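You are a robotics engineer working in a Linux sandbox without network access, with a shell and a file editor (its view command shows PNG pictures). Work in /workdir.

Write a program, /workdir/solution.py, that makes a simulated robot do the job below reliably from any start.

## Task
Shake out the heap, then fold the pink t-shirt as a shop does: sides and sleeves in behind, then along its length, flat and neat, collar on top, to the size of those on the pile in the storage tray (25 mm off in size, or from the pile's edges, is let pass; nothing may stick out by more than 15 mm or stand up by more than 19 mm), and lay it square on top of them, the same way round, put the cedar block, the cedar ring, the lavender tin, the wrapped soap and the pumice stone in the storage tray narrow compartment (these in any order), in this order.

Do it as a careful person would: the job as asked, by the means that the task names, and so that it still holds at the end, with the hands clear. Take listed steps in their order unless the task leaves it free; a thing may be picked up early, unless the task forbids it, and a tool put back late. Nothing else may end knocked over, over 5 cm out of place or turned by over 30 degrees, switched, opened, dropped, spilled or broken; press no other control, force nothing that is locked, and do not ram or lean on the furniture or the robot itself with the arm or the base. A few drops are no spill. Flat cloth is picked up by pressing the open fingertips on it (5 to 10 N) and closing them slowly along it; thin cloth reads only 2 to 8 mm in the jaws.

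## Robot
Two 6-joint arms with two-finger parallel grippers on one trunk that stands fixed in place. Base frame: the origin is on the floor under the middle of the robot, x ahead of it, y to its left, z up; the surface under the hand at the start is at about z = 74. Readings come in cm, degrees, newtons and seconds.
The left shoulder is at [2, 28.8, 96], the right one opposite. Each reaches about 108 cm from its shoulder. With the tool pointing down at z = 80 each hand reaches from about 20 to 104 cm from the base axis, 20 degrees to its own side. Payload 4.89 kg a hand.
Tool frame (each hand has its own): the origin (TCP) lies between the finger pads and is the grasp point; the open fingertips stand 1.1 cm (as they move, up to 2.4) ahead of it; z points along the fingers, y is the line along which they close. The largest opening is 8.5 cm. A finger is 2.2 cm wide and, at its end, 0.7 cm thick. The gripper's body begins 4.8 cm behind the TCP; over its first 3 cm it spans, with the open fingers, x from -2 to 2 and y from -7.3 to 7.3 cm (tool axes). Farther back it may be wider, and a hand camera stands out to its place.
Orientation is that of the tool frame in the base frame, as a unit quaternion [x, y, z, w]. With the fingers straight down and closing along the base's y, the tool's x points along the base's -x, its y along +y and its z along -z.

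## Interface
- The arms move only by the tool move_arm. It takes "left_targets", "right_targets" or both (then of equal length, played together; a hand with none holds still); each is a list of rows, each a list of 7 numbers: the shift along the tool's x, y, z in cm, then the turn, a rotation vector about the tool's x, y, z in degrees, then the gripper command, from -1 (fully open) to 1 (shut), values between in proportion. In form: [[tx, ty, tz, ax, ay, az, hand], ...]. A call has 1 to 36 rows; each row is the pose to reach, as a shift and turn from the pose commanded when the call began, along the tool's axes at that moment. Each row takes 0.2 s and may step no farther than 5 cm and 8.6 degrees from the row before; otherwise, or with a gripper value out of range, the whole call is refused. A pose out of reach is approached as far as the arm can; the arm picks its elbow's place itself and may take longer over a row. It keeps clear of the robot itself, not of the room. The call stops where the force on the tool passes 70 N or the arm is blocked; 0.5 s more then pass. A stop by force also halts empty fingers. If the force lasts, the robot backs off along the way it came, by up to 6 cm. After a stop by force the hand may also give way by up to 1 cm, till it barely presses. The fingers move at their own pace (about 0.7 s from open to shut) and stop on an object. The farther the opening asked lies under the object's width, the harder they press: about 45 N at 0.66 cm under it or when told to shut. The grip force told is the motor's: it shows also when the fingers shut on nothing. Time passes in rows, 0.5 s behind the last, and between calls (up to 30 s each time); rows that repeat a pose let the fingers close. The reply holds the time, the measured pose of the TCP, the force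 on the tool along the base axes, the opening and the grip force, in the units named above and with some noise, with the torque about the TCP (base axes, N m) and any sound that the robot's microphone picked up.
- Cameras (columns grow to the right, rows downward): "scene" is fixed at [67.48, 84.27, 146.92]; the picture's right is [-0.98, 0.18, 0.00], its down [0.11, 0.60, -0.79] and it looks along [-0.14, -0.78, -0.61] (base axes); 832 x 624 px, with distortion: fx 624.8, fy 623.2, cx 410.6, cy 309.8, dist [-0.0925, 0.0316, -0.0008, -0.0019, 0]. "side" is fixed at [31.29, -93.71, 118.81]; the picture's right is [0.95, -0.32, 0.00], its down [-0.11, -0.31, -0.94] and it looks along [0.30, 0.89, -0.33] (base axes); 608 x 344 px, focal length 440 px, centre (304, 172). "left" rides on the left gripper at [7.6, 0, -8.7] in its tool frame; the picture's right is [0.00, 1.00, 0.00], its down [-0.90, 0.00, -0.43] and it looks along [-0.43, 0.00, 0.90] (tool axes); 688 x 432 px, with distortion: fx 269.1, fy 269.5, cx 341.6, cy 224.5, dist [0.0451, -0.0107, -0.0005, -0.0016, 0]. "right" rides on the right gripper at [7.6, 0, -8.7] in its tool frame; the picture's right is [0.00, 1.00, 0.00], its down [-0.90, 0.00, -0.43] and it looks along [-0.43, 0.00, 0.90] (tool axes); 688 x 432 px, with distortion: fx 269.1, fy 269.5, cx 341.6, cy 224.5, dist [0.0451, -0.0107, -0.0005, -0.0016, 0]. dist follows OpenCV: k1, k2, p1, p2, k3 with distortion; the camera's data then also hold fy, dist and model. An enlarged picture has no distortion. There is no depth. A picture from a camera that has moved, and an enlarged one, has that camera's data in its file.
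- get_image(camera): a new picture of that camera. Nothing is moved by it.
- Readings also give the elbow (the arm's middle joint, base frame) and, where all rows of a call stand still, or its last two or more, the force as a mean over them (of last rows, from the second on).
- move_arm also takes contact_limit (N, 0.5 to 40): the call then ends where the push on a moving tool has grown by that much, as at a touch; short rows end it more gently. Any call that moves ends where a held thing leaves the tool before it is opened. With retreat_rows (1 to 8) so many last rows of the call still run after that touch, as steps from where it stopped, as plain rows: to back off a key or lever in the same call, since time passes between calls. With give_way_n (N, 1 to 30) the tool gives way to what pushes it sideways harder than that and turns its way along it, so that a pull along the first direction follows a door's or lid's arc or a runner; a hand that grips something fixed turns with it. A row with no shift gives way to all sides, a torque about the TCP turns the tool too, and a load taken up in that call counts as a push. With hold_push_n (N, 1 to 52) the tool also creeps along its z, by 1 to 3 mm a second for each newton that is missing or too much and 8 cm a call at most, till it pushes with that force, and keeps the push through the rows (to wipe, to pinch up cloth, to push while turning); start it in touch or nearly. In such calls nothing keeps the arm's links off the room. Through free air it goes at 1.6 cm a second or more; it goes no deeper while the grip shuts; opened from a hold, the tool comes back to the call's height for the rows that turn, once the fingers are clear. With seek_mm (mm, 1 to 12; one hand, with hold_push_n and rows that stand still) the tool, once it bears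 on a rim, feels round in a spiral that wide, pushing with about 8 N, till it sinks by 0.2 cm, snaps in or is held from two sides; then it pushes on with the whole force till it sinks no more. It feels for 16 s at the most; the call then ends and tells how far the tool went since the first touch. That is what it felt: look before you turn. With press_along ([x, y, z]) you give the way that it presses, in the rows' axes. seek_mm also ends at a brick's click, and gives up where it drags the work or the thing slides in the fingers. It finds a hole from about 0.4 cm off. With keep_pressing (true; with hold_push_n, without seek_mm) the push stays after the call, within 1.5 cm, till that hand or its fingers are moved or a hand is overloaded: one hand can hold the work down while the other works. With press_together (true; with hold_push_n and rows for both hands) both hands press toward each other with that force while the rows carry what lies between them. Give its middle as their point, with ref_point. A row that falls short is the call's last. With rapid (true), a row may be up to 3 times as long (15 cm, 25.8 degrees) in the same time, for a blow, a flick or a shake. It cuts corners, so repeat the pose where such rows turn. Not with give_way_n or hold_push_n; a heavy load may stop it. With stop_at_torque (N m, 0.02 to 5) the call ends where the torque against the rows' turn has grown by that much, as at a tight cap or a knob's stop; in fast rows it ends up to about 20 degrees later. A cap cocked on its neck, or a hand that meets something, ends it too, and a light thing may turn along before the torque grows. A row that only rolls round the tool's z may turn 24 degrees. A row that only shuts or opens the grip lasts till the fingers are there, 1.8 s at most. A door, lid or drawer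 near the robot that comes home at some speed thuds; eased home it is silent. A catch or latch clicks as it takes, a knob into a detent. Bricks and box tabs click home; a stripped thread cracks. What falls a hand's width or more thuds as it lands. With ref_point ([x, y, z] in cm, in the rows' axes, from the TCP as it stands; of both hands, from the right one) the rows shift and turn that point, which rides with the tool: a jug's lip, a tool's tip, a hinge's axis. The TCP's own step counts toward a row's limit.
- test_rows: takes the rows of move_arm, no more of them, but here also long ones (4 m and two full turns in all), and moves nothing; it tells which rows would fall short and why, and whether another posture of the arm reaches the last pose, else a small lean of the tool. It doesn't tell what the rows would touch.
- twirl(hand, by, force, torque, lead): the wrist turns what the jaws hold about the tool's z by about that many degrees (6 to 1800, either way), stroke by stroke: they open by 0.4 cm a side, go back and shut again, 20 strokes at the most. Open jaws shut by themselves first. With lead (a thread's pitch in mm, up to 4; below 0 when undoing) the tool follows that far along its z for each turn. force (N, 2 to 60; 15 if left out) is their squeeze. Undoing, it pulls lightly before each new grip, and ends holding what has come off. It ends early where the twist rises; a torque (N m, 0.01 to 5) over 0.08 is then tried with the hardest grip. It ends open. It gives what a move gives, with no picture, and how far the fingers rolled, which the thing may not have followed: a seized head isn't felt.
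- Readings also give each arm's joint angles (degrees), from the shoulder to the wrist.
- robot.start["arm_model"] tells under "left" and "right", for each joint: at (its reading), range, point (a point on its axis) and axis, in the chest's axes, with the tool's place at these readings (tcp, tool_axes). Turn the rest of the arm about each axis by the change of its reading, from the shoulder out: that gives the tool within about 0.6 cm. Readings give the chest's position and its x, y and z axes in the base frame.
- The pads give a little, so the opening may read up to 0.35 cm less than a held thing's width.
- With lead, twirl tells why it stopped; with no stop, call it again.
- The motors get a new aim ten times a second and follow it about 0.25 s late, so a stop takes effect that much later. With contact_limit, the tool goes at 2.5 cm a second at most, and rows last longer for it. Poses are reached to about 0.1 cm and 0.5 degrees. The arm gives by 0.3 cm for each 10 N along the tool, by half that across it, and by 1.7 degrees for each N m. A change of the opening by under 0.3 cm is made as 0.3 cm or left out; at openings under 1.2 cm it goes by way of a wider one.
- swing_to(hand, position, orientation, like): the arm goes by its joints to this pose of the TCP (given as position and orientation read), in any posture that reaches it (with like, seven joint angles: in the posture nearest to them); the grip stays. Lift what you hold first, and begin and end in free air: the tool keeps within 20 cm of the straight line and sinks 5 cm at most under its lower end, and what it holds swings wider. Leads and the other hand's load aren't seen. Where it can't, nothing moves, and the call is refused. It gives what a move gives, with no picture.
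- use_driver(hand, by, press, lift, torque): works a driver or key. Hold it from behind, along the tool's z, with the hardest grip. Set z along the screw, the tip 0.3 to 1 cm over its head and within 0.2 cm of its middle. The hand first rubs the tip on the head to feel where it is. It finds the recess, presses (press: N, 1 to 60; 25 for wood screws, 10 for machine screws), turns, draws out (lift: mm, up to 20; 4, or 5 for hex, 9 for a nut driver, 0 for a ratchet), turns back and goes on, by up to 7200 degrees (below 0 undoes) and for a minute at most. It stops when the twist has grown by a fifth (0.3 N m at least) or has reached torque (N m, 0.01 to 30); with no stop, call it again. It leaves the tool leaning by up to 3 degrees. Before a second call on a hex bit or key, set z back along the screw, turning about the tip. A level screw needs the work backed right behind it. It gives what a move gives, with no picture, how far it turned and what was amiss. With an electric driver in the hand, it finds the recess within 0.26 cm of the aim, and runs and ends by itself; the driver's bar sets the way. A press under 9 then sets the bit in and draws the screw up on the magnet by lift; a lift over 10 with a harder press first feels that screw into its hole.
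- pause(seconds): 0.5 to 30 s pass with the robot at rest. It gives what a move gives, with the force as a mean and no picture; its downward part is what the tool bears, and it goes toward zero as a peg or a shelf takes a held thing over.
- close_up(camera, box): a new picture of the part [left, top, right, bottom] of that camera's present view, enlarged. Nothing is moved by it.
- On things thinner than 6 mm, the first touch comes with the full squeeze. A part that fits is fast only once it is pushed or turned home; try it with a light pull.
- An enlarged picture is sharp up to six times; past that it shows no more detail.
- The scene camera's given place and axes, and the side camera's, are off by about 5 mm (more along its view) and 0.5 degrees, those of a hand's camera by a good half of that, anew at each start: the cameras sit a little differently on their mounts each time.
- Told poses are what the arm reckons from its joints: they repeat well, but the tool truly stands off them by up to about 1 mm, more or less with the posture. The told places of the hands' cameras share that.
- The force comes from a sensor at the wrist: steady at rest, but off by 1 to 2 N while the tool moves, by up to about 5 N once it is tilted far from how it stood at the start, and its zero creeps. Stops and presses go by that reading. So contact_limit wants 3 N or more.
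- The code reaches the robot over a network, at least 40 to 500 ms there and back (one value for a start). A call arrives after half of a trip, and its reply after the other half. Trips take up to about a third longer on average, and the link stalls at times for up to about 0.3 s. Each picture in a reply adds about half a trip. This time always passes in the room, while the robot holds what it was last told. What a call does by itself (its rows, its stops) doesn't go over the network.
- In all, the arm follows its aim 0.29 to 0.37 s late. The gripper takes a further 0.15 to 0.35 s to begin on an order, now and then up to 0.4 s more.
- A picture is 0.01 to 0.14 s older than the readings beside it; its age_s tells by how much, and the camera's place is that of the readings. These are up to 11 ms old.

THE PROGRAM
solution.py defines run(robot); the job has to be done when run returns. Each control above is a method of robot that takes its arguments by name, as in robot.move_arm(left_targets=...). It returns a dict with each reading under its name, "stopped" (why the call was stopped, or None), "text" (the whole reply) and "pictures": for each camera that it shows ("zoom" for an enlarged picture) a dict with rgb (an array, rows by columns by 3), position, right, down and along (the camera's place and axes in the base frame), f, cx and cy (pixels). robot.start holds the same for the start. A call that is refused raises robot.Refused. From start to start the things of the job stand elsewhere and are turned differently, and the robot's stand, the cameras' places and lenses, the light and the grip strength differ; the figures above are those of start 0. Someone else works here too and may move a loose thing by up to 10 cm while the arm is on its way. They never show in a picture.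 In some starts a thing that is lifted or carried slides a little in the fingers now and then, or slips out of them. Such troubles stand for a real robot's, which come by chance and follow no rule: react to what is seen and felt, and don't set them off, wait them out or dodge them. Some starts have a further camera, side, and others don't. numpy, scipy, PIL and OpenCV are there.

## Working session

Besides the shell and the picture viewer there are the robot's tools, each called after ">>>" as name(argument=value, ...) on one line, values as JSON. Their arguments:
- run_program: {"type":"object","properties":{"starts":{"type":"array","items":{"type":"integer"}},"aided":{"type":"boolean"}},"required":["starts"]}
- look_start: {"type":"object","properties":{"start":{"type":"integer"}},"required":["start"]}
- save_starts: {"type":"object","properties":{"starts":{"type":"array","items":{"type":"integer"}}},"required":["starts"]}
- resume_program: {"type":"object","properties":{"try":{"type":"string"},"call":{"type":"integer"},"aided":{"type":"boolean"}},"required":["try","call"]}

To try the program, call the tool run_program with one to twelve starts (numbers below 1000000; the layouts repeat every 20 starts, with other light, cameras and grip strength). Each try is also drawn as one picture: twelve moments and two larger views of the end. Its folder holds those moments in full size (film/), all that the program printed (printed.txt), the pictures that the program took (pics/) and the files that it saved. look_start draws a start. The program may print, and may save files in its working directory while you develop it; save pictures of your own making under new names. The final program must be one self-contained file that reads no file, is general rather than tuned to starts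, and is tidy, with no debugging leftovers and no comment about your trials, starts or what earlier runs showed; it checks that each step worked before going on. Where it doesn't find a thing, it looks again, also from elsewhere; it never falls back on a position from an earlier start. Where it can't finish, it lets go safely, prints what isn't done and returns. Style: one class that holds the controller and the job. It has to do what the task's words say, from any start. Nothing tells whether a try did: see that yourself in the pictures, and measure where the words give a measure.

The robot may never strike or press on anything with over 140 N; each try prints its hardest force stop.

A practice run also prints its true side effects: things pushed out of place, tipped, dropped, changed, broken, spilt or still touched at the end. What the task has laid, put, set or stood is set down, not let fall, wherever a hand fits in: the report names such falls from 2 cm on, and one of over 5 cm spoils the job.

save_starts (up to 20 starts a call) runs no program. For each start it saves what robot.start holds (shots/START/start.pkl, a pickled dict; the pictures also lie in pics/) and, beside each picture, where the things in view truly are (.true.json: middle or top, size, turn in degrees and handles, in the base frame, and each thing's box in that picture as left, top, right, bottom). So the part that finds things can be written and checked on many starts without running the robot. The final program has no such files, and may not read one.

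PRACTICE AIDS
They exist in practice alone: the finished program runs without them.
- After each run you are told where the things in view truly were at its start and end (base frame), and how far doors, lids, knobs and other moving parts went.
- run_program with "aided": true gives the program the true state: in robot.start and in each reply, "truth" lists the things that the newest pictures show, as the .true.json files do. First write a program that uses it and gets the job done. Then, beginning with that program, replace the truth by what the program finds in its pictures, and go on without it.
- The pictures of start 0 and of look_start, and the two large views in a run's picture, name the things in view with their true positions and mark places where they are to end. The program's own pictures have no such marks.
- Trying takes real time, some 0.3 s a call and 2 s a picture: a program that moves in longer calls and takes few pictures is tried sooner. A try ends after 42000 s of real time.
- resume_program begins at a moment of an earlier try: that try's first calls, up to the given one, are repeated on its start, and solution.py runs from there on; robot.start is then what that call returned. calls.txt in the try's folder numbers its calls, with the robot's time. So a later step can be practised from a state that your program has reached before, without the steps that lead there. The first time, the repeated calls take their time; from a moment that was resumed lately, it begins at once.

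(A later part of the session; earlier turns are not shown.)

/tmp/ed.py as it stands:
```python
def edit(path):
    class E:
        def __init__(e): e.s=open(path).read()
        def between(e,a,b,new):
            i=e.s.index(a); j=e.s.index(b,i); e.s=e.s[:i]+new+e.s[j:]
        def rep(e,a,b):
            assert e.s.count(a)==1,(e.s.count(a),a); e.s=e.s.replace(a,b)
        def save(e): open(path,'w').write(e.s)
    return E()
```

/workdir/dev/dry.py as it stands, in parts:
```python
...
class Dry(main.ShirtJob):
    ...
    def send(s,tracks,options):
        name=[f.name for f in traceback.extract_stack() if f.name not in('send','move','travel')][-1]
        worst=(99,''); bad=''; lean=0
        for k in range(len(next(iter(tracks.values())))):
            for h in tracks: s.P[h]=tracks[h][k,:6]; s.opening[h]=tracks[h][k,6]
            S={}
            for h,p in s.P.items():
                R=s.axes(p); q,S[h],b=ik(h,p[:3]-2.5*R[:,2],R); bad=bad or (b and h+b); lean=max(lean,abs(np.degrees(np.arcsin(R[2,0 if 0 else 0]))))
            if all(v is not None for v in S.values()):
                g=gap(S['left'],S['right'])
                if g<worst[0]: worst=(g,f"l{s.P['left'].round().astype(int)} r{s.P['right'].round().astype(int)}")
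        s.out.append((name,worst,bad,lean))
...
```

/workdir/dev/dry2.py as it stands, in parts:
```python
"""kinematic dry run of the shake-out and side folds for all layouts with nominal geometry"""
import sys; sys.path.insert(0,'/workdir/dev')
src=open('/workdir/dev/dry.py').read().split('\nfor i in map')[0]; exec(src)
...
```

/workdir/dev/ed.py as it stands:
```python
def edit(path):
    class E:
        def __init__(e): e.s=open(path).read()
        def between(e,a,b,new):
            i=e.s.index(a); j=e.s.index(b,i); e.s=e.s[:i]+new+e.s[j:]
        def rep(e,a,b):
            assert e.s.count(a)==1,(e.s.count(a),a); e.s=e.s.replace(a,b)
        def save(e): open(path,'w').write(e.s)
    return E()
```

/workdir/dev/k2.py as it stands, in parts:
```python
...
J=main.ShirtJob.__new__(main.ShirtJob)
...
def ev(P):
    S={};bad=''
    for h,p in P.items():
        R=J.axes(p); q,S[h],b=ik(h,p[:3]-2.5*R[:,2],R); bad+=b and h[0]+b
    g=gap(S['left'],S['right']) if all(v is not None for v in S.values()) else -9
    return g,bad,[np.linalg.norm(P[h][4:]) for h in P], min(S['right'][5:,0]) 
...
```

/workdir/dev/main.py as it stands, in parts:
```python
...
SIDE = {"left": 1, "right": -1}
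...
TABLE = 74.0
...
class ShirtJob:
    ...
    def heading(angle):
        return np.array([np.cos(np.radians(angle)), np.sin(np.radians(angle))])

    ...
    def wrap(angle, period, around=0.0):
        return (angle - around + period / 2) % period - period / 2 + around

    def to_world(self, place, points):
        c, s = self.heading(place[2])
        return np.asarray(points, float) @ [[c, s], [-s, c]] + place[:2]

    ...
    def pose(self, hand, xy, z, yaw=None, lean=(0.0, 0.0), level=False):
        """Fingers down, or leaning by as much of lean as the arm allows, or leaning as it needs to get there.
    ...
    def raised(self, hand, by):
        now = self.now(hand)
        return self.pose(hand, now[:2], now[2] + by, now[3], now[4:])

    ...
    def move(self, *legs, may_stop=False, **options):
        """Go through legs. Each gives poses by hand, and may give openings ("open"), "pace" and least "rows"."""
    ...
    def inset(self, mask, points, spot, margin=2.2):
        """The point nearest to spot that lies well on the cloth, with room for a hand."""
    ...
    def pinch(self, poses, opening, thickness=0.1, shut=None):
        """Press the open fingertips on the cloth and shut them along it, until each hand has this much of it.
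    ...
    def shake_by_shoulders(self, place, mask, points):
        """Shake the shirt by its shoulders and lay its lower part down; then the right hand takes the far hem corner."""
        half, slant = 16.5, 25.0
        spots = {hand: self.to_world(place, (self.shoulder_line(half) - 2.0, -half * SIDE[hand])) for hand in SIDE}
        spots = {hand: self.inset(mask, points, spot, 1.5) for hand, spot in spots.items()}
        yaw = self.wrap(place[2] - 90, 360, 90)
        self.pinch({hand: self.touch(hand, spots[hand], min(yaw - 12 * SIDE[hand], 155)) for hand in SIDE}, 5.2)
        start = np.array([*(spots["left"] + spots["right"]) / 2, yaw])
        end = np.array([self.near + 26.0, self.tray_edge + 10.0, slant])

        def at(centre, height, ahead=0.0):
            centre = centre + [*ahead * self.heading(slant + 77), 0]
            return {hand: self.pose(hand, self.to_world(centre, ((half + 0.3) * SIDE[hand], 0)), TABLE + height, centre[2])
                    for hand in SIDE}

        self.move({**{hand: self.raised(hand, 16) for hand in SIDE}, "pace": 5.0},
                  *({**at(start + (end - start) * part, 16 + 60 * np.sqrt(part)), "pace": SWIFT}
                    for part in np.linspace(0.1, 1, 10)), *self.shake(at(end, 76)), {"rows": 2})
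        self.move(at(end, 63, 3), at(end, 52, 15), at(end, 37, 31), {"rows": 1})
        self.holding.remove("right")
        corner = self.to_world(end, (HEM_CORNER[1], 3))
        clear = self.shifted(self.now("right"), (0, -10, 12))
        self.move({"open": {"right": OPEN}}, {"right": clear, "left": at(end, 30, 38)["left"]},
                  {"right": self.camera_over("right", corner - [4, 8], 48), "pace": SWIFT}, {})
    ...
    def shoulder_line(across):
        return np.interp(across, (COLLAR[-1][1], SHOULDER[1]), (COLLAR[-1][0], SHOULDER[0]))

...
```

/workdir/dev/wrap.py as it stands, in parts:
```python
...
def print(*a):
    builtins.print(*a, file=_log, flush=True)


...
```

```bash
cd /workdir; cat > /tmp/e3.py <<'EOF'
import sys; sys.path.insert(0,'/workdir/dev')
from ed import edit
e=edit('/workdir/dev/main.py')
e.between('        half, slant = 16.5, 25.0','        self.move({**{hand: self.raised(hand, 16)','''        half, slant, most_yaw = 16.5, 25.0, {"left": 105.0, "right": 155.0}
        spots = {hand: self.to_world(place, (self.shoulder_line(half) - 2.0, -half * SIDE[hand])) for hand in SIDE}
        start = np.array([*(spots["left"] + spots["right"]) / 2, self.wrap(place[2] - 90, 360, 90)])
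        end = np.array([self.near + 26.0, self.tray_edge + 10.0, slant])
        splay = np.interp(start[2], (60, 90), (13, 0))  # keeps the arms off each other

        def grip(hand):
            yaw = min(start[2] - 10 * SIDE[hand], most_yaw[hand])
            return self.pose(hand, self.inset(mask, points, spots[hand], 1.5), TABLE, yaw,
                             -splay * SIDE[hand] * self.heading(yaw), level=True)

        def at(centre, height, ahead=0.0):
            centre = centre + [*ahead * self.heading(slant + 77), 0]
            return {hand: self.pose(hand, self.to_world(centre, ((half + 0.3) * SIDE[hand], 0)), TABLE + height,
                                    min(centre[2], most_yaw[hand])) for hand in SIDE}

        self.pinch({hand: grip(hand) for hand in SIDE}, 5.2)
''')
e.save()
EOF
python3 /tmp/e3.py; sed -i "s/not in('send','move','travel')/not in('send','move','travel','follow')/" dev/dry.py; time python3 dev/dry2.py 1 3 7 11 14 15 16 18 19
```

```text
1 (18, 60) t 59 xmin 21 [[26, 21], [26, 32], [29, 18], [26, 28], [35, 10], [26, 42]] {'take_lowe': 51, 'lay_flat': 46}
      pinch -0.8 l[ 51  51  85  32 -11  -7] r[26 29 85 52  8 10] 
      shake_by_shoulders -0.7 l[ 51  51  79  32 -11  -7] r[26 29 79 52  8 10] 
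3 (28, 60) t 58 xmin 27 [[21, 25], [22, 32], [24, 22], [22, 28], [31, 14], [22, 42]] {'take_lowe': 52, 'shake_by_': 48, 'lay_flat': 56}
      pinch 2.2 l[ 72  53  85  19 -12  -4] r[43 37 85 39 10  8] 
      shake_by_shoulders 0.9 l[ 72  53  91  19 -12  -4] r[43 37 91 39 10  8] 
7 (23, 45) t 59 xmin 22 [[21, 28], [22, 32], [23, 25], [22, 28], [30, 17], [22, 42]] {'take_lowe': 49, 'shake_by_': 54}
11 (23, 60) t 58 xmin 22 [[21, 26], [22, 32], [24, 23], [22, 28], [30, 15], [22, 42]] {'take_lowe': 51, 'lay_flat': 47}
      shake_by_shoulders 3.9 l[ 56  49  91  32 -11  -7] r[32 27 91 52  8 10] 
      pinch 0.4 l[ 66  52  85  19 -12  -4] r[38 36 85 39 10  8] 
14 (23, 65) t 59 xmin 22 [[22, 21], [22, 32], [25, 18], [22, 28], [32, 11], [22, 42]] {'take_lowe': 51, 'lay_flat': 51}
      pinch 0.9 l[ 56  54  85  32 -11  -7] r[32 32 85 52  8 10] 
      shake_by_shoulders 0.7 l[ 56  54  91  32 -11  -7] r[32 32 91 52  8 10] 
15 (28, 65) t 59 xmin 27 [[22, 21], [22, 32], [25, 18], [22, 28], [32, 11], [22, 42]] {'take_lowe': 52, 'lay_flat': 60}
      pinch 3.8 l[ 61  54  85  32 -11  -7] r[36 32 85 52  8 10] 
      shake_by_shoulders 3.4 l[ 61  54  91  32 -11  -7] r[36 32 91 52  8 10] 
16 (23, 65) t 59 xmin 22 [[22, 21], [22, 32], [25, 18], [22, 28], [32, 11], [22, 42]] {'take_lowe': 51, 'lay_flat': 51}
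      pinch 0.8 l[ 56  54  85  32 -11  -7] r[32 32 85 52  8 10] 
      shake_by_shoulders 0.7 l[ 56  54  91  32 -11  -7] r[32 32 91 52  8 10] 
18 (28, 60) t 59 xmin 27 [[22, 22], [22, 32], [25, 19], [22, 28], [32, 12], [22, 42]] {'take_lowe': 52, 'shake_by_': 47, 'lay_flat': 58}
      pinch 1.6 l[ 72  54  85  19 -12  -4] r[43 38 85 39 10  8] 
      shake_by_shoulders 0.2 l[ 72  54  91  19 -12  -4] r[43 38 91 39 10  8] 
19 (23, 45) t 59 xmin 22 [[21, 27], [22, 32], [24, 24], [22, 28], [30, 16], [22, 42]] {'take_lowe': 48, 'shake_by_': 52}
real	0m17.008s
user	0m16.800s
sys	0m0.380s
```

```bash
cd /workdir; cat > dev/k3.py <<'EOF'
from k2 import *
import itertools
C=[((51,51,32),(26,29,52)),((72,53,19),(43,37,39)),((66,52,19),(38,36,39)),((56,54,32),(32,32,52)),((72,54,19),(43,38,39))]
def g(l,r,la,lb,ra,rb):
    m=99;B=''
    for z in (74,85,91):
        P={h:J.pose(h,c[:2],z,c[2],a*J.heading(c[2])+b*J.heading(c[2]+90)) for h,c,a,b in (('left',l,la,lb),('right',r,ra,rb))}
        o=ev(P); m=min(m,o[0]); B=B or o[1]
    return round(m,1)
for la,lb,ra,rb in [(0,0,0,0),(15,0,0,0),(-15,0,0,0),(0,-10,0,0),(0,10,0,0),(0,0,15,0),(0,0,-15,0),(0,0,0,10),(0,0,0,-10),(15,0,15,0),(25,0,0,0),(0,0,25,0),(15,0,-15,0),(0,-10,0,10)]:
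    print((la,lb,ra,rb),[g(l,r,la,lb,ra,rb) for l,r in C])
for dx,dy in ((4,0),(0,-3),(4,-3)):
    print(dx,dy,[g((l[0]+dx,l[1]+dy,l[2]),(r[0]+dx,r[1]+dy,r[2]),0,0,0,0) for l,r in C])
EOF
cd dev; python3 k3.py
```

```text
(0, 0, 0, 0) [np.float64(0.3), np.float64(4.3), np.float64(3.5), np.float64(2.9), np.float64(4.0)]
(15, 0, 0, 0) [np.float64(0.3), np.float64(6.8), np.float64(4.9), np.float64(3.2), np.float64(6.3)]
(-15, 0, 0, 0) [np.float64(-0.7), np.float64(1.0), np.float64(1.0), np.float64(1.6), np.float64(0.6)]
(0, -10, 0, 0) [np.float64(-0.3), np.float64(4.7), np.float64(3.5), np.float64(2.7), np.float64(4.4)]
(0, 10, 0, 0) [np.float64(0.7), np.float64(3.8), np.float64(3.3), np.float64(3.0), np.float64(3.4)]
(0, 0, 15, 0) [np.float64(-0.5), np.float64(3.0), np.float64(1.9), np.float64(1.9), np.float64(2.6)]
(0, 0, -15, 0) [np.float64(1.0), np.float64(5.9), np.float64(6.0), np.float64(4.2), np.float64(5.5)]
(0, 0, 0, 10) [np.float64(4.2), np.float64(8.1), np.float64(7.2), np.float64(7.0), np.float64(7.7)]
(0, 0, 0, -10) [np.float64(-3.9), np.float64(1.1), np.float64(0.2), np.float64(-1.2), np.float64(0.6)]
(15, 0, 15, 0) [np.float64(-0.6), np.float64(4.9), np.float64(3.1), np.float64(2.5), np.float64(4.4)]
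(25, 0, 0, 0) [np.float64(-0.4), np.float64(3.6), np.float64(2.8), np.float64(2.8), np.float64(3.5)]
(0, 0, 25, 0) [np.float64(0.1), np.float64(2.0), np.float64(0.5), np.float64(1.8), np.float64(1.6)]
(15, 0, -15, 0) [np.float64(0.8), np.float64(3.7), np.float64(0.2), np.float64(0.3), np.float64(5.0)]
(0, -10, 0, 10) [np.float64(3.1), np.float64(8.6), np.float64(7.4), np.float64(6.9), np.float64(8.1)]
4 0 [np.float64(3.2), np.float64(5.2), np.float64(5.1), np.float64(5.2), np.float64(4.9)]
0 -3 [np.float64(1.9), np.float64(5.6), np.float64(4.8), np.float64(4.6), np.float64(5.2)]
4 -3 [np.float64(4.9), np.float64(6.4), np.float64(6.3), np.float64(6.8), np.float64(6.0)]
```

```bash
cd /workdir/dev; cat > k4.py <<'EOF'
from k2 import *
cases=[((27,28),119),((17,21),132),((18,18),141),((23.5,19),140),((16.5,21),132)]
for shift,ra,la in ((4,0,0),(4,-12,0),(4,-12,8)):
  print(shift,ra,la)
  for near,le in [(18,60),(23,60),(28,60),(23,65),(28,65),(23,55)]:
    o=[]
    for (dx,dy),yaw in cases:
        p=np.array([near+dx+max(shift,24-near),le-36.5+dy,yaw],float); p[:2]=J.to_world(p,(-65.1,0)); m=99
        for z in (74,85,90):
            P={h:J.pose(h,J.to_world(p,(60.8,-16.5*main.SIDE[h])),z,yaw-90-10*main.SIDE[h],(la if h=='left' else ra)*J.heading(yaw-90-10*main.SIDE[h]),level=True) for h in main.SIDE}
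            g,b,_,_=ev(P); m=min(m,g)
        o.append('%.1f%s'%(m,b))
    print('  ',near,le,o)
EOF
python3 k4.py
```

```text
4 0 0
   18 60 ['1.7', '3.6', '8.3', '10.3', '3.2']
   23 60 ['2.4', '5.3', '10.0', '11.7', '5.0']
   28 60 ['3.7', '7.7', '12.3', '13.6', '7.5']
   23 65 ['-0.4', '2.7', '7.2', '9.0', '2.4']
   28 65 ['0.9', '5.1', '9.6', '11.1', '4.9']
   23 55 ['5.1', '8.1', '13.0', '14.5', '7.9']
4 -12 0
   18 60 ['1.7', '4.1', '7.7', '8.8', '3.8']
   23 60 ['2.4', '5.8', '8.9', '9.0', '5.5']
   28 60 ['3.7', '8.2', '9.1', '9.2', '8.2']
   23 65 ['-0.4', '3.9', '7.1', '8.5', '3.6']
   28 65 ['0.9', '5.6', '8.6', '10.1', '5.4']
   23 55 ['5.9', '8.2', '9.5', '9.5', '7.9']
4 -12 8
   18 60 ['2.9', '4.3', '5.5', '5.6', '3.9']
   23 60 ['3.6', '4.7', '5.7', '5.8', '4.7']
   28 60 ['5.0', '4.9', '6.0', '6.0', '4.9']
   23 65 ['0.5', '4.3', '5.1', '5.2', '4.3']
   28 65 ['2.2', '4.5', '5.4', '6.8', '4.5']
   23 55 ['4.2', '5.2', '6.4', '6.4', '5.2']
```

```bash
cd /workdir; ls; ls dev; wc -l dev/main.py; sed -n 1,400p dev/main.py
```

```text
dev
pics
runs
shots
solution.py
start0
base.py
cases.py
col.py
dry.py
dry2.py
ed.py
k2.py
k3.py
k4.py
kin.py
lg.sh
main.py
main_v1.py
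main_v2.py
main_v3.py
mock.py
o.png
o2.png
off.py
p1.py
p2.py
p3.py
p4.py
r7.py
rel.py
scenes0.png
scenes1.png
scenes2.png
scenes3.png
surv.py
t1.py
t2.py
t3.py
t4.py
tl.py
truth.py
v0.png
v1.png
v2.png
views.py
vis.py
wrap.py
x1.py
x2.py
x3.py
x4.py
x5.py
x6.py
1170 dev/main.py
"""Shake out a t-shirt, fold it, lay it on the pile, and put five small things in the tray.

Lengths are in cm and angles in degrees, in the base frame. A place on the table is x, y, yaw. A hand's
pose is x, y, z of its shut fingertips, its yaw, and how far its fingers lean toward x and toward y.
A step that does not work raises RuntimeError.
"""
import cv2
import numpy as np
from scipy.ndimage import binary_fill_holes, map_coordinates
from scipy.optimize import minimize
from scipy.spatial.transform import Rotation

SIDE = {"left": 1, "right": -1}
OTHER = {"left": "right", "right": "left"}
INWARD = {"left": -90.0, "right": 90.0}  # the yaw at which a hand's camera looks toward the other hand
OPEN, SHUT = 8.5, 0.0
FINGERTIP = 2.5  # from the TCP to the shut fingertips
CAMERA = np.array([7.6, 0.0, -8.7 - FINGERTIP])  # from the fingertips to the hand's camera, in tool axes
SWIFT, STEADY, GENTLE = 8.0, 4.4, 1.5  # cm a row
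PATIENCE = 800.0  # seconds after which no new attempt at the shirt is begun

TABLE = 74.0
TUB_SIZE, TUB_RIM = (23.2, 29.0), TABLE + 9.0
TRAY_SIZE, TRAY_RIM, TRAY_FLOOR = (41.0, 43.0), TABLE + 3.0, TABLE + 0.5
COMPARTMENT_SIZE, COMPARTMENT_OFFSET = (39.8, 7.8), 17.0
PILE_TOP = TABLE + 4.4
BOARD_TOP = TABLE + 0.8
THINGS = {  # look, length, width, height
    "cedar block": ("cedar", 6.0, 3.0, 2.2),
    "wrapped soap": ("cream", 6.2, 4.0, 2.2),
    "pumice stone": ("speckled", 6.0, 3.8, 2.8),
    "cedar ring": ("cedar", 4.3, 4.3, 1.8),
    "lavender tin": ("purple", 4.8, 4.8, 2.4),
}
RING_WALL = 1.4

# The flat shirt: from the middle of its hem toward the collar, and outward from its centre line.
HEM_CORNER, ARMPIT, SHOULDER, NAPE = (0.4, 23.5), (39.7, 23.8), (61.4, 21.0), (65.1, 0.0)
COLLAR = [NAPE, (65.4, 4.0), (66.7, 7.5), (65.1, 9.3)]
SLEEVE = [SHOULDER, (57.3, 28.4), (50.3, 36.0), (38.3, 28.8)]
SIDE_AND_HEM = [ARMPIT, HEM_CORNER, (0.0, 0.0), (0.0, -10.0)]
LOOP = 1.1  # the length of cloth that a fold takes up by being round


class ShirtJob:
    """The controller of the two arms, and the job that they do."""

    def __init__(self, robot):
        self.robot = robot
        self.readings = robot.start
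        self.opening = {hand: OPEN for hand in SIDE}
        self.holding = set()
        self.near = self.far = self.left_edge = None
        self.tray = self.pile = self.pile_size = None
        self.tub = self.tub_home = None

    # ---------------------------------------------------------------- geometry

    @staticmethod
    def heading(angle):
        return np.array([np.cos(np.radians(angle)), np.sin(np.radians(angle))])

    @staticmethod
    def bearing(vector):
        return float(np.degrees(np.arctan2(vector[1], vector[0])))

    @staticmethod
    def wrap(angle, period, around=0.0):
        return (angle - around + period / 2) % period - period / 2 + around

    def to_world(self, place, points):
        c, s = self.heading(place[2])
        return np.asarray(points, float) @ [[c, s], [-s, c]] + place[:2]

    def to_local(self, place, points):
        c, s = self.heading(place[2])
        return (np.asarray(points, float)[..., :2] - place[:2]) @ [[c, -s], [s, c]]

    @staticmethod
    def grid(xs, ys, cell=0.25):
        return np.stack(np.meshgrid(np.arange(*xs, cell), np.arange(*ys, cell), indexing="ij"), -1)

    def within(self, place, size, points, margin=0.0):
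        return (np.abs(self.to_local(place, points)) < np.divide(size, 2) + margin).all(-1)

    @property
    def tray_edge(self):
        corners = [(TRAY_SIZE[0] / 2 * end, TRAY_SIZE[1] / 2) for end in (1, -1)]
        return self.to_world(self.tray, corners)[:, 1].max()

    @property
    def size(self):
        """The length and width to fold to: those of the pile, whose rounded edges look a little smaller."""
        return self.pile_size + (0.8, 0.3)

    @property
    def middle(self):
        """The y of the middle of the free table between the tray and the left edge."""
        return (self.tray_edge + self.left_edge) / 2

    # ---------------------------------------------------------------- moving

    @staticmethod
    def axes(pose):
        """The tool's axes in a pose, as the columns of a matrix."""
        lean = Rotation.from_rotvec([pose[5], -pose[4], 0.0], degrees=True)
        return (lean * Rotation.from_euler("yz", [180.0, pose[3]], degrees=True)).as_matrix()

    def shortfall(self, hand, pose):
        """How far a pose lies beyond (above 0) or inside (below 0) the arm's easy reach, and the arm's heading."""
        fingers = self.axes(pose)[:, 2]
        wrist = pose[:3] - fingers * (24.2 + FINGERTIP) - [6.0, 42.0 * SIDE[hand], 96.0]
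        radius = max(np.hypot(*wrist[:2]), 13.5)
        angle = np.arctan2(wrist[1], wrist[0]) + SIDE[hand] * np.arcsin(13.4 / radius)
        ahead = np.array([np.cos(angle), np.sin(angle), 0.0])
        link = np.cross(fingers, [-ahead[1], ahead[0], 0.0])
        joint = wrist - 10.0 * link / max(np.linalg.norm(link), 1e-6)
        out = joint @ ahead
        return max(np.hypot(out, joint[2]) - 79.5, 0.0) + min(out - 16.0, 0.0), ahead[:2]

    def pose(self, hand, xy, z, yaw=None, lean=(0.0, 0.0), level=False):
        """Fingers down, or leaning by as much of lean as the arm allows, or leaning as it needs to get there.

        With level, that last lean keeps both fingertips at the same height."""
        for part in np.linspace(1, 0, 16):
            pose = np.array([xy[0], xy[1], z, INWARD[hand] if yaw is None else yaw, *(part * np.array(lean))])
            if self.shortfall(hand, pose)[0] >= 0:
                break
        while True:
            short, way = self.shortfall(hand, pose)
            if short == 0 or np.linalg.norm(pose[4:]) > (35 if level else 88):
                return pose
            if level:
                way = self.heading(pose[3]) * np.copysign(1.0, way @ self.heading(pose[3]))
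            further = np.array([*pose[:4], *(pose[4:] + 1.5 * np.sign(short) * way)])
            if abs(self.shortfall(hand, further)[0]) >= abs(short):
                return pose
            pose = further

    def now(self, hand):
        _, jaws, fingers = Rotation.from_quat(self.readings[hand + "_orientation"]).as_matrix().T
        lean = self.heading(self.bearing(fingers)) * np.degrees(np.arccos(np.clip(-fingers[2], -1, 1)))
        jaws = Rotation.from_rotvec([-lean[1], lean[0], 0.0], degrees=True).apply(jaws)
        yaw = self.wrap(self.bearing(jaws) - 90, 360, -20 * SIDE[hand])
        return np.array([*(self.readings[hand + "_position"] + FINGERTIP * fingers), yaw, *lean])

    @staticmethod
    def shifted(pose, shift):
        return pose + [*shift, 0.0, 0.0, 0.0]

    @staticmethod
    def drawn_in(opening):
        """How much less far the fingertips reach when they are held apart."""
        return 5.7 - np.sqrt(5.7 ** 2 - (opening / 2 - 0.54) ** 2)

    def raised(self, hand, by):
        now = self.now(hand)
        return self.pose(hand, now[:2], now[2] + by, now[3], now[4:])

    def width(self, hand):
        return self.readings[hand + "_gripper_width"]

    def move(self, *legs, may_stop=False, **options):
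        """Go through legs. Each gives poses by hand, and may give openings ("open"), "pace" and least "rows"."""
        hands = [h for h in SIDE if any(h in leg or h in leg.get("open", ()) for leg in legs)]
        tracks = {hand: [np.append(self.now(hand), self.opening[hand])] for hand in hands}
        for leg in legs:
            pace, count, goals = leg.get("pace", STEADY), leg.get("rows", 1), {}
            for hand, track in tracks.items():
                goals[hand] = np.append(leg.get(hand, track[-1][:6]), leg.get("open", {}).get(hand, track[-1][6]))
                change = goals[hand] - track[-1]
                turn = np.linalg.norm(change[3:6]) / np.clip(1.9 * pace, 6, 20)
                count = max(count, np.linalg.norm(change[:3]) / pace, turn)
            for hand, track in tracks.items():
                track.extend(np.linspace(track[-1], goals[hand], int(np.ceil(count)) + 1)[1:])
        return self.follow({hand: np.array(track[1:]) for hand, track in tracks.items()}, may_stop, options)

    def follow(self, tracks, may_stop, options):
        """Send rows of poses and openings, a call at a time; tells whether the arms were stopped."""
        restarts = 0
        while total := len(next(iter(tracks.values()))):
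            count = int(np.ceil(total / np.ceil(total / 36)))
            rows = {hand: track[:count] for hand, track in tracks.items()}
            stopped = self.send(rows, options)
            if any(self.width(hand) < 0.1 for hand in self.holding):
                raise RuntimeError("what the hand held has slipped out of its fingers")
            away = np.max([np.linalg.norm(rows[hand][:, :3] - self.now(hand)[:3], axis=1) for hand in rows], 0)
            if stopped:
                count = np.argmin(away + sum(np.abs(rows[hand][:, 6] - self.width(hand)) for hand in rows))
                self.opening.update({hand: rows[hand][count, 6] for hand in rows})
            if stopped and ("left the tool" in stopped or "broke the call off" in stopped) and restarts < 3:
                restarts += 1  # loose cloth has brushed the fingers, or the link has failed: go on from here
            elif stopped or away[-1] > 4:
                if may_stop:
                    return True
                raise RuntimeError(f"the arm was stopped ({stopped or 'out of reach'})")
            tracks = {hand: track[count:] for hand, track in tracks.items()}
        return False

    def send(self, tracks, options):
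        targets, rapid = {}, False
        for hand, track in tracks.items():
            poses = np.vstack([self.now(hand), track[:, :6]])
            axes = np.array([self.axes(pose) for pose in poses])
            tcps = poses[:, :3] - FINGERTIP * axes[:, :, 2]
            shifts, turns = (tcps - tcps[0]) @ axes[0], Rotation.from_matrix(axes[0].T @ axes)
            rapid |= np.linalg.norm(np.diff(shifts, axis=0), axis=1).max() > 4.95
            rapid |= np.degrees((turns[:-1].inv() * turns[1:]).magnitude()).max() > 8.5
            grips = np.clip(1 - 2 * track[:, 6] / OPEN, -1, 1)
            targets[hand + "_targets"] = np.column_stack([shifts[1:], turns[1:].as_rotvec(degrees=True), grips]).tolist()
            self.opening[hand] = track[-1, 6]
        if rapid:
            options = dict(options, rapid=True)
        try:
            self.readings = self.robot.move_arm(**targets, **options)
        except self.robot.Refused as refusal:
            self.readings = self.robot.pause(seconds=0.5)
            return str(refusal)
        return self.readings["stopped"]

    def travel(self, **poses):
        """Take empty hands through free air, opening them on the way."""
        self.move({**poses, "pace": SWIFT, "open": {hand: OPEN for hand in poses}}, {})

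    def rest(self, hand):
        """A pose on the hand's own side, clear of the work."""
        return self.pose(hand, (48.0, self.middle + 45.0 * SIDE[hand]), TABLE + 42)

    # ---------------------------------------------------------------- seeing

    def camera_over(self, hand, xy, height, yaw=None, back=0.0):
        """The pose that puts the hand's camera over xy, or as near as it gets, the fingers leaning back."""
        yaw = INWARD[hand] if yaw is None else yaw
        view = np.array([xy[0], xy[1], TABLE + height, yaw, *(-back * self.heading(yaw))])
        for _ in range(30):
            pose = self.shifted(view, -self.axes(view) @ CAMERA)
            short, way = self.shortfall(hand, pose)
            if short == 0:
                break
            view += np.sign(short) * np.array([*(-0.5 * way), 0.0, 0.0, *way])
        return pose

    @staticmethod
    def develop(picture):
        """Add each pixel's redness, blueness and brightness, with the colour cast taken out by the table's wood."""
        picture = {key: np.asarray(value) for key, value in picture.items() if value is not None}
        red, green, blue = cv2.split(np.log(cv2.GaussianBlur(picture["rgb"].astype("f4"), (0, 0), 0.8) + 3))
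        redness, blueness = red - green, blue - green
        wood = (blueness < -0.2) & (redness > 0.08) & (redness < 0.42)
        if wood.mean() > 0.03:
            redness -= np.median(redness[wood]) - 0.24
        return dict(picture, tones=cv2.merge([redness, blueness, green]))

    def photo(self, hand):
        return dict(self.develop(self.robot.get_image(camera=hand)["pictures"][hand]), shut=hand in self.holding)

    @staticmethod
    def project(picture, points, z):
        """Pixels of points at height z, and which of them are in view and not behind the fingers."""
        rays = np.concatenate([points, np.broadcast_to(z, points.shape[:-1])[..., None]], -1) - picture["position"]
        depth = np.maximum(rays @ picture["along"], 1e-3)
        x, y = np.clip(rays @ picture["right"] / depth, -2, 2), np.clip(rays @ picture["down"] / depth, -2, 2)
        clear = (y < 0.11) | (y < 0.1 + 0.4 * np.abs(x) if picture.get("shut") else (np.abs(x) < 0.31) & (y < 0.57))
        if "dist" in picture:
            k1, k2, p1, p2, k3 = picture["dist"]
            r = x * x + y * y
            scale = 1 + r * (k1 + r * (k2 + r * k3))
            x, y = (x * scale + 2 * p1 * x * y + p2 * (r + 2 * x * x),
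                    y * scale + 2 * p2 * x * y + p1 * (r + 2 * y * y))
        u, v = picture["cx"] + picture["f"] * x, picture["cy"] + picture.get("fy", picture["f"]) * y
        rows, columns = picture["rgb"].shape[:2]
        return u.astype("f4"), v.astype("f4"), clear & (u >= 0) & (v >= 0) & (u <= columns - 1) & (v <= rows - 1)

    def tones(self, pictures, points, z):
        """The colours at a grid of points, each from the nearest camera that sees it; NaN where none does."""
        tones = np.full(points.shape[:2] + (3,), np.nan, "f4")
        nearest = np.full(points.shape[:2], np.inf)
        for picture in pictures:
            u, v, seen = self.project(picture, points, z)
            distance = np.linalg.norm(points - picture["position"][:2], axis=-1)
            better = seen & (distance < nearest)
            tones[better] = cv2.remap(picture["tones"], u, v, cv2.INTER_LINEAR)[better]
            nearest[better] = distance[better]
        return tones

    @staticmethod
    def coloured(tones, colour):
        red, blue, light = np.moveaxis(tones, -1, 0)
        return {
            "wood": (blue < -0.17) & (red > 0.1) & (red < 0.45) & (light > 3.6),
            "pale": (np.abs(red - 0.03) < 0.14) & (blue > -0.17) & (blue < 0.1) & (light > 4.2),
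            "pink": (red > 0.16) & (blue > -0.05) & (blue < 0.9 * red) & (red - 2 * blue < 0.7) & (light > 3.2),
            "pinkish": (blue > -0.11) & (blue < 0.3) & (light > 3.2) & ((red > 0.1) | (light > 5.42)),
            "slate": (np.abs(red) < 0.15) & (blue > 0.03) & (light < 4.8),
        }[colour]

    @staticmethod
    def likeness(tones, look):
        """How much each point looks like one of the small things, from 0 to 1."""
        def ramp(value, none, full):
            return np.nan_to_num(np.clip((value - none) / (full - none), 0, 1))

        red, blue, light = np.moveaxis(tones, -1, 0)
        if look == "cedar":
            return ramp(red, 0.31, 0.42) * ramp(blue, 0.0, -0.1)
        if look == "purple":
            return ramp(blue, 0.2, 0.33) * ramp(red, 0.0, 0.06)
        if look == "cream":
            brightest = np.percentile(np.nan_to_num(light), 99.5)
            return ramp(blue, -0.04, -0.12) * ramp(red, 0.2, 0.13) * ramp(light - brightest, -0.55, -0.25)
        grain = np.sqrt(np.maximum(cv2.cornerMinEigenVal(np.nan_to_num(light, nan=4.5), 5), 0))
        return ramp(grain, 0.06, 0.12) * ramp(np.abs(red), 0.22, 0.12)

    @staticmethod
    def patches(mask, smooth=3, close=3):
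        """The connected parts of a mask, largest first, without specks or holes."""
        mask = binary_fill_holes(cv2.morphologyEx(mask.astype("u1"), cv2.MORPH_CLOSE, np.ones((close, close), "u1")))
        round_brush = cv2.getStructuringElement(cv2.MORPH_ELLIPSE, (smooth, smooth))
        mask = cv2.morphologyEx(mask.astype("u1"), cv2.MORPH_OPEN, round_brush)
        _, labels, stats, _ = cv2.connectedComponentsWithStats(mask)
        return [labels == 1 + i for i in np.argsort(-stats[1:, cv2.CC_STAT_AREA])[:12]]

    def box_around(self, points, around=0.0):
        """The place and size of the smallest rectangle round points, its yaw within 45 degrees of around."""
        centre, size, angle = cv2.minAreaRect(points.astype("f4"))
        yaw = self.wrap(angle, 90, around)
        return np.array([*centre, yaw]), np.array(size[::-1] if round((yaw - angle) / 90) % 2 else size)

    def long_edges(self, place, cloth):
        """Stations along a folded shirt, short of its ends, and at each its two edges across it."""
        local = self.to_local(place, cloth)
        stations = np.arange(local[:, 0].min() + 3, local[:, 0].max() - 7, 2.0)
        slices = [local[np.abs(local[:, 0] - station) < 0.5, 1] for station in stations]
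        if len(stations) < 8 or min(map(len, slices)) == 0:
            raise RuntimeError("the folded shirt has lost its shape")
        return stations, {-1: np.array([s.min() for s in slices]), 1: np.array([s.max() for s in slices])}

    def measure_fold(self, guess, cloth):
        """The place of the middle of a folded shirt, its yaw as that of guess, and its length and width."""
        stations, edges = self.long_edges(guess, cloth)
        slope, offset = np.polyfit(stations, (edges[1] + edges[-1]) / 2, 1)
        place = np.array([*self.to_world(guess, (0, offset)), guess[2] + np.degrees(np.arctan(slope))])
        along = self.to_local(place, cloth)[:, 0]
        place[:2] = self.to_world(place, ((along.min() + along.max()) / 2, 0))
        return place, np.array([np.ptp(along), np.median(edges[1] - edges[-1])])

    @staticmethod
    def outline(*lines):
        """Points on and beside lines that have the inside on their left, each with its distance outside."""
        marks = []
        for line in lines:
            for start, end in zip(np.array(line[:-1]), np.array(line[1:])):
                length = np.linalg.norm(end - start)
                outward = np.array([end[1] - start[1], start[0] - end[0]]) / length
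                count = max(1, round(length / 2.5))
                for part in (np.arange(count) + 0.5) / count:
                    marks += [(*(start + (end - start) * part + outward * off), off) for off in (-1.0, 0.0, 1.0)]
        return np.array(marks)

    def fit(self, mask, points, outline, guess, shift, turn):
        """The place near guess where an outline lies best on the mask's edge, and each mark's miss there."""
        origin, cell = points[0, 0], points[1, 0, 0] - points[0, 0, 0]
        outside, inside = (cv2.distanceTransform(m.astype("u1"), cv2.DIST_L2, 5) for m in (~mask, mask))
        distance = np.where(mask, 0.5 - inside, outside - 0.5) * cell

        def misses(place, offsets=0.0, order=1):
            cells = (self.to_world(place, outline[:, :2]) + offsets - origin) / cell
            return map_coordinates(distance, np.moveaxis(cells, -1, 0), order=order, mode="nearest") - outline[:, 2]

        steps = np.linspace(-shift, shift, 2 * int(np.ceil(shift / 1.5)) + 1)
        offsets = np.stack(np.meshgrid(steps, steps), -1).reshape(-1, 1, 2)
        trials = []
        for yaw in guess[2] + np.linspace(-turn, turn, 2 * int(np.ceil(turn / 4)) + 1):
            costs = np.minimum(np.abs(misses(np.array([*guess[:2], yaw]), offsets, 0)), 3.0).mean(1)
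            trials.append((costs.min(), *(guess[:2] + offsets[costs.argmin(), 0]), yaw))
        start = np.array(min(trials)[1:])
        simplex = start + np.vstack([np.zeros(3), np.diag([1.0, 1.0, 2.0])])
        best = minimize(lambda place: np.minimum(np.abs(misses(place)), 1.5).mean(), start, method="Nelder-Mead",
                        options={"initial_simplex": simplex, "xatol": 0.03, "fatol": 1e-3}).x
        return best, misses(best)

    @staticmethod
    def corners(size):
        return np.array([(-1, -1), (1, -1), (1, 1), (-1, 1), (-1, -1)]) * size / 2

    def relief(self, pictures, points, levels, window):
        """Heights from two pictures: at each point the level where they agree best, and how well they do."""
        scores = []
        for z in levels:
            first, second = (self.tones([picture], points, z)[..., 2] for picture in pictures)
            both = np.isfinite(first + second)
            first, second = (np.where(both, view, 4.5) for view in (first, second))
            first, second = (view - cv2.GaussianBlur(view, (0, 0), window / 2) for view in (first, second))
            common, one, two = (cv2.GaussianBlur(product, (0, 0), window / 2)
                                for product in (first * second, first * first, second * second))
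            scores.append(both * common / np.sqrt(one * two + 1e-10))
        return np.asarray(levels)[np.argmax(scores, 0)], np.max(scores, 0)

    # ---------------------------------------------------------------- the table, the tray and the tub
```

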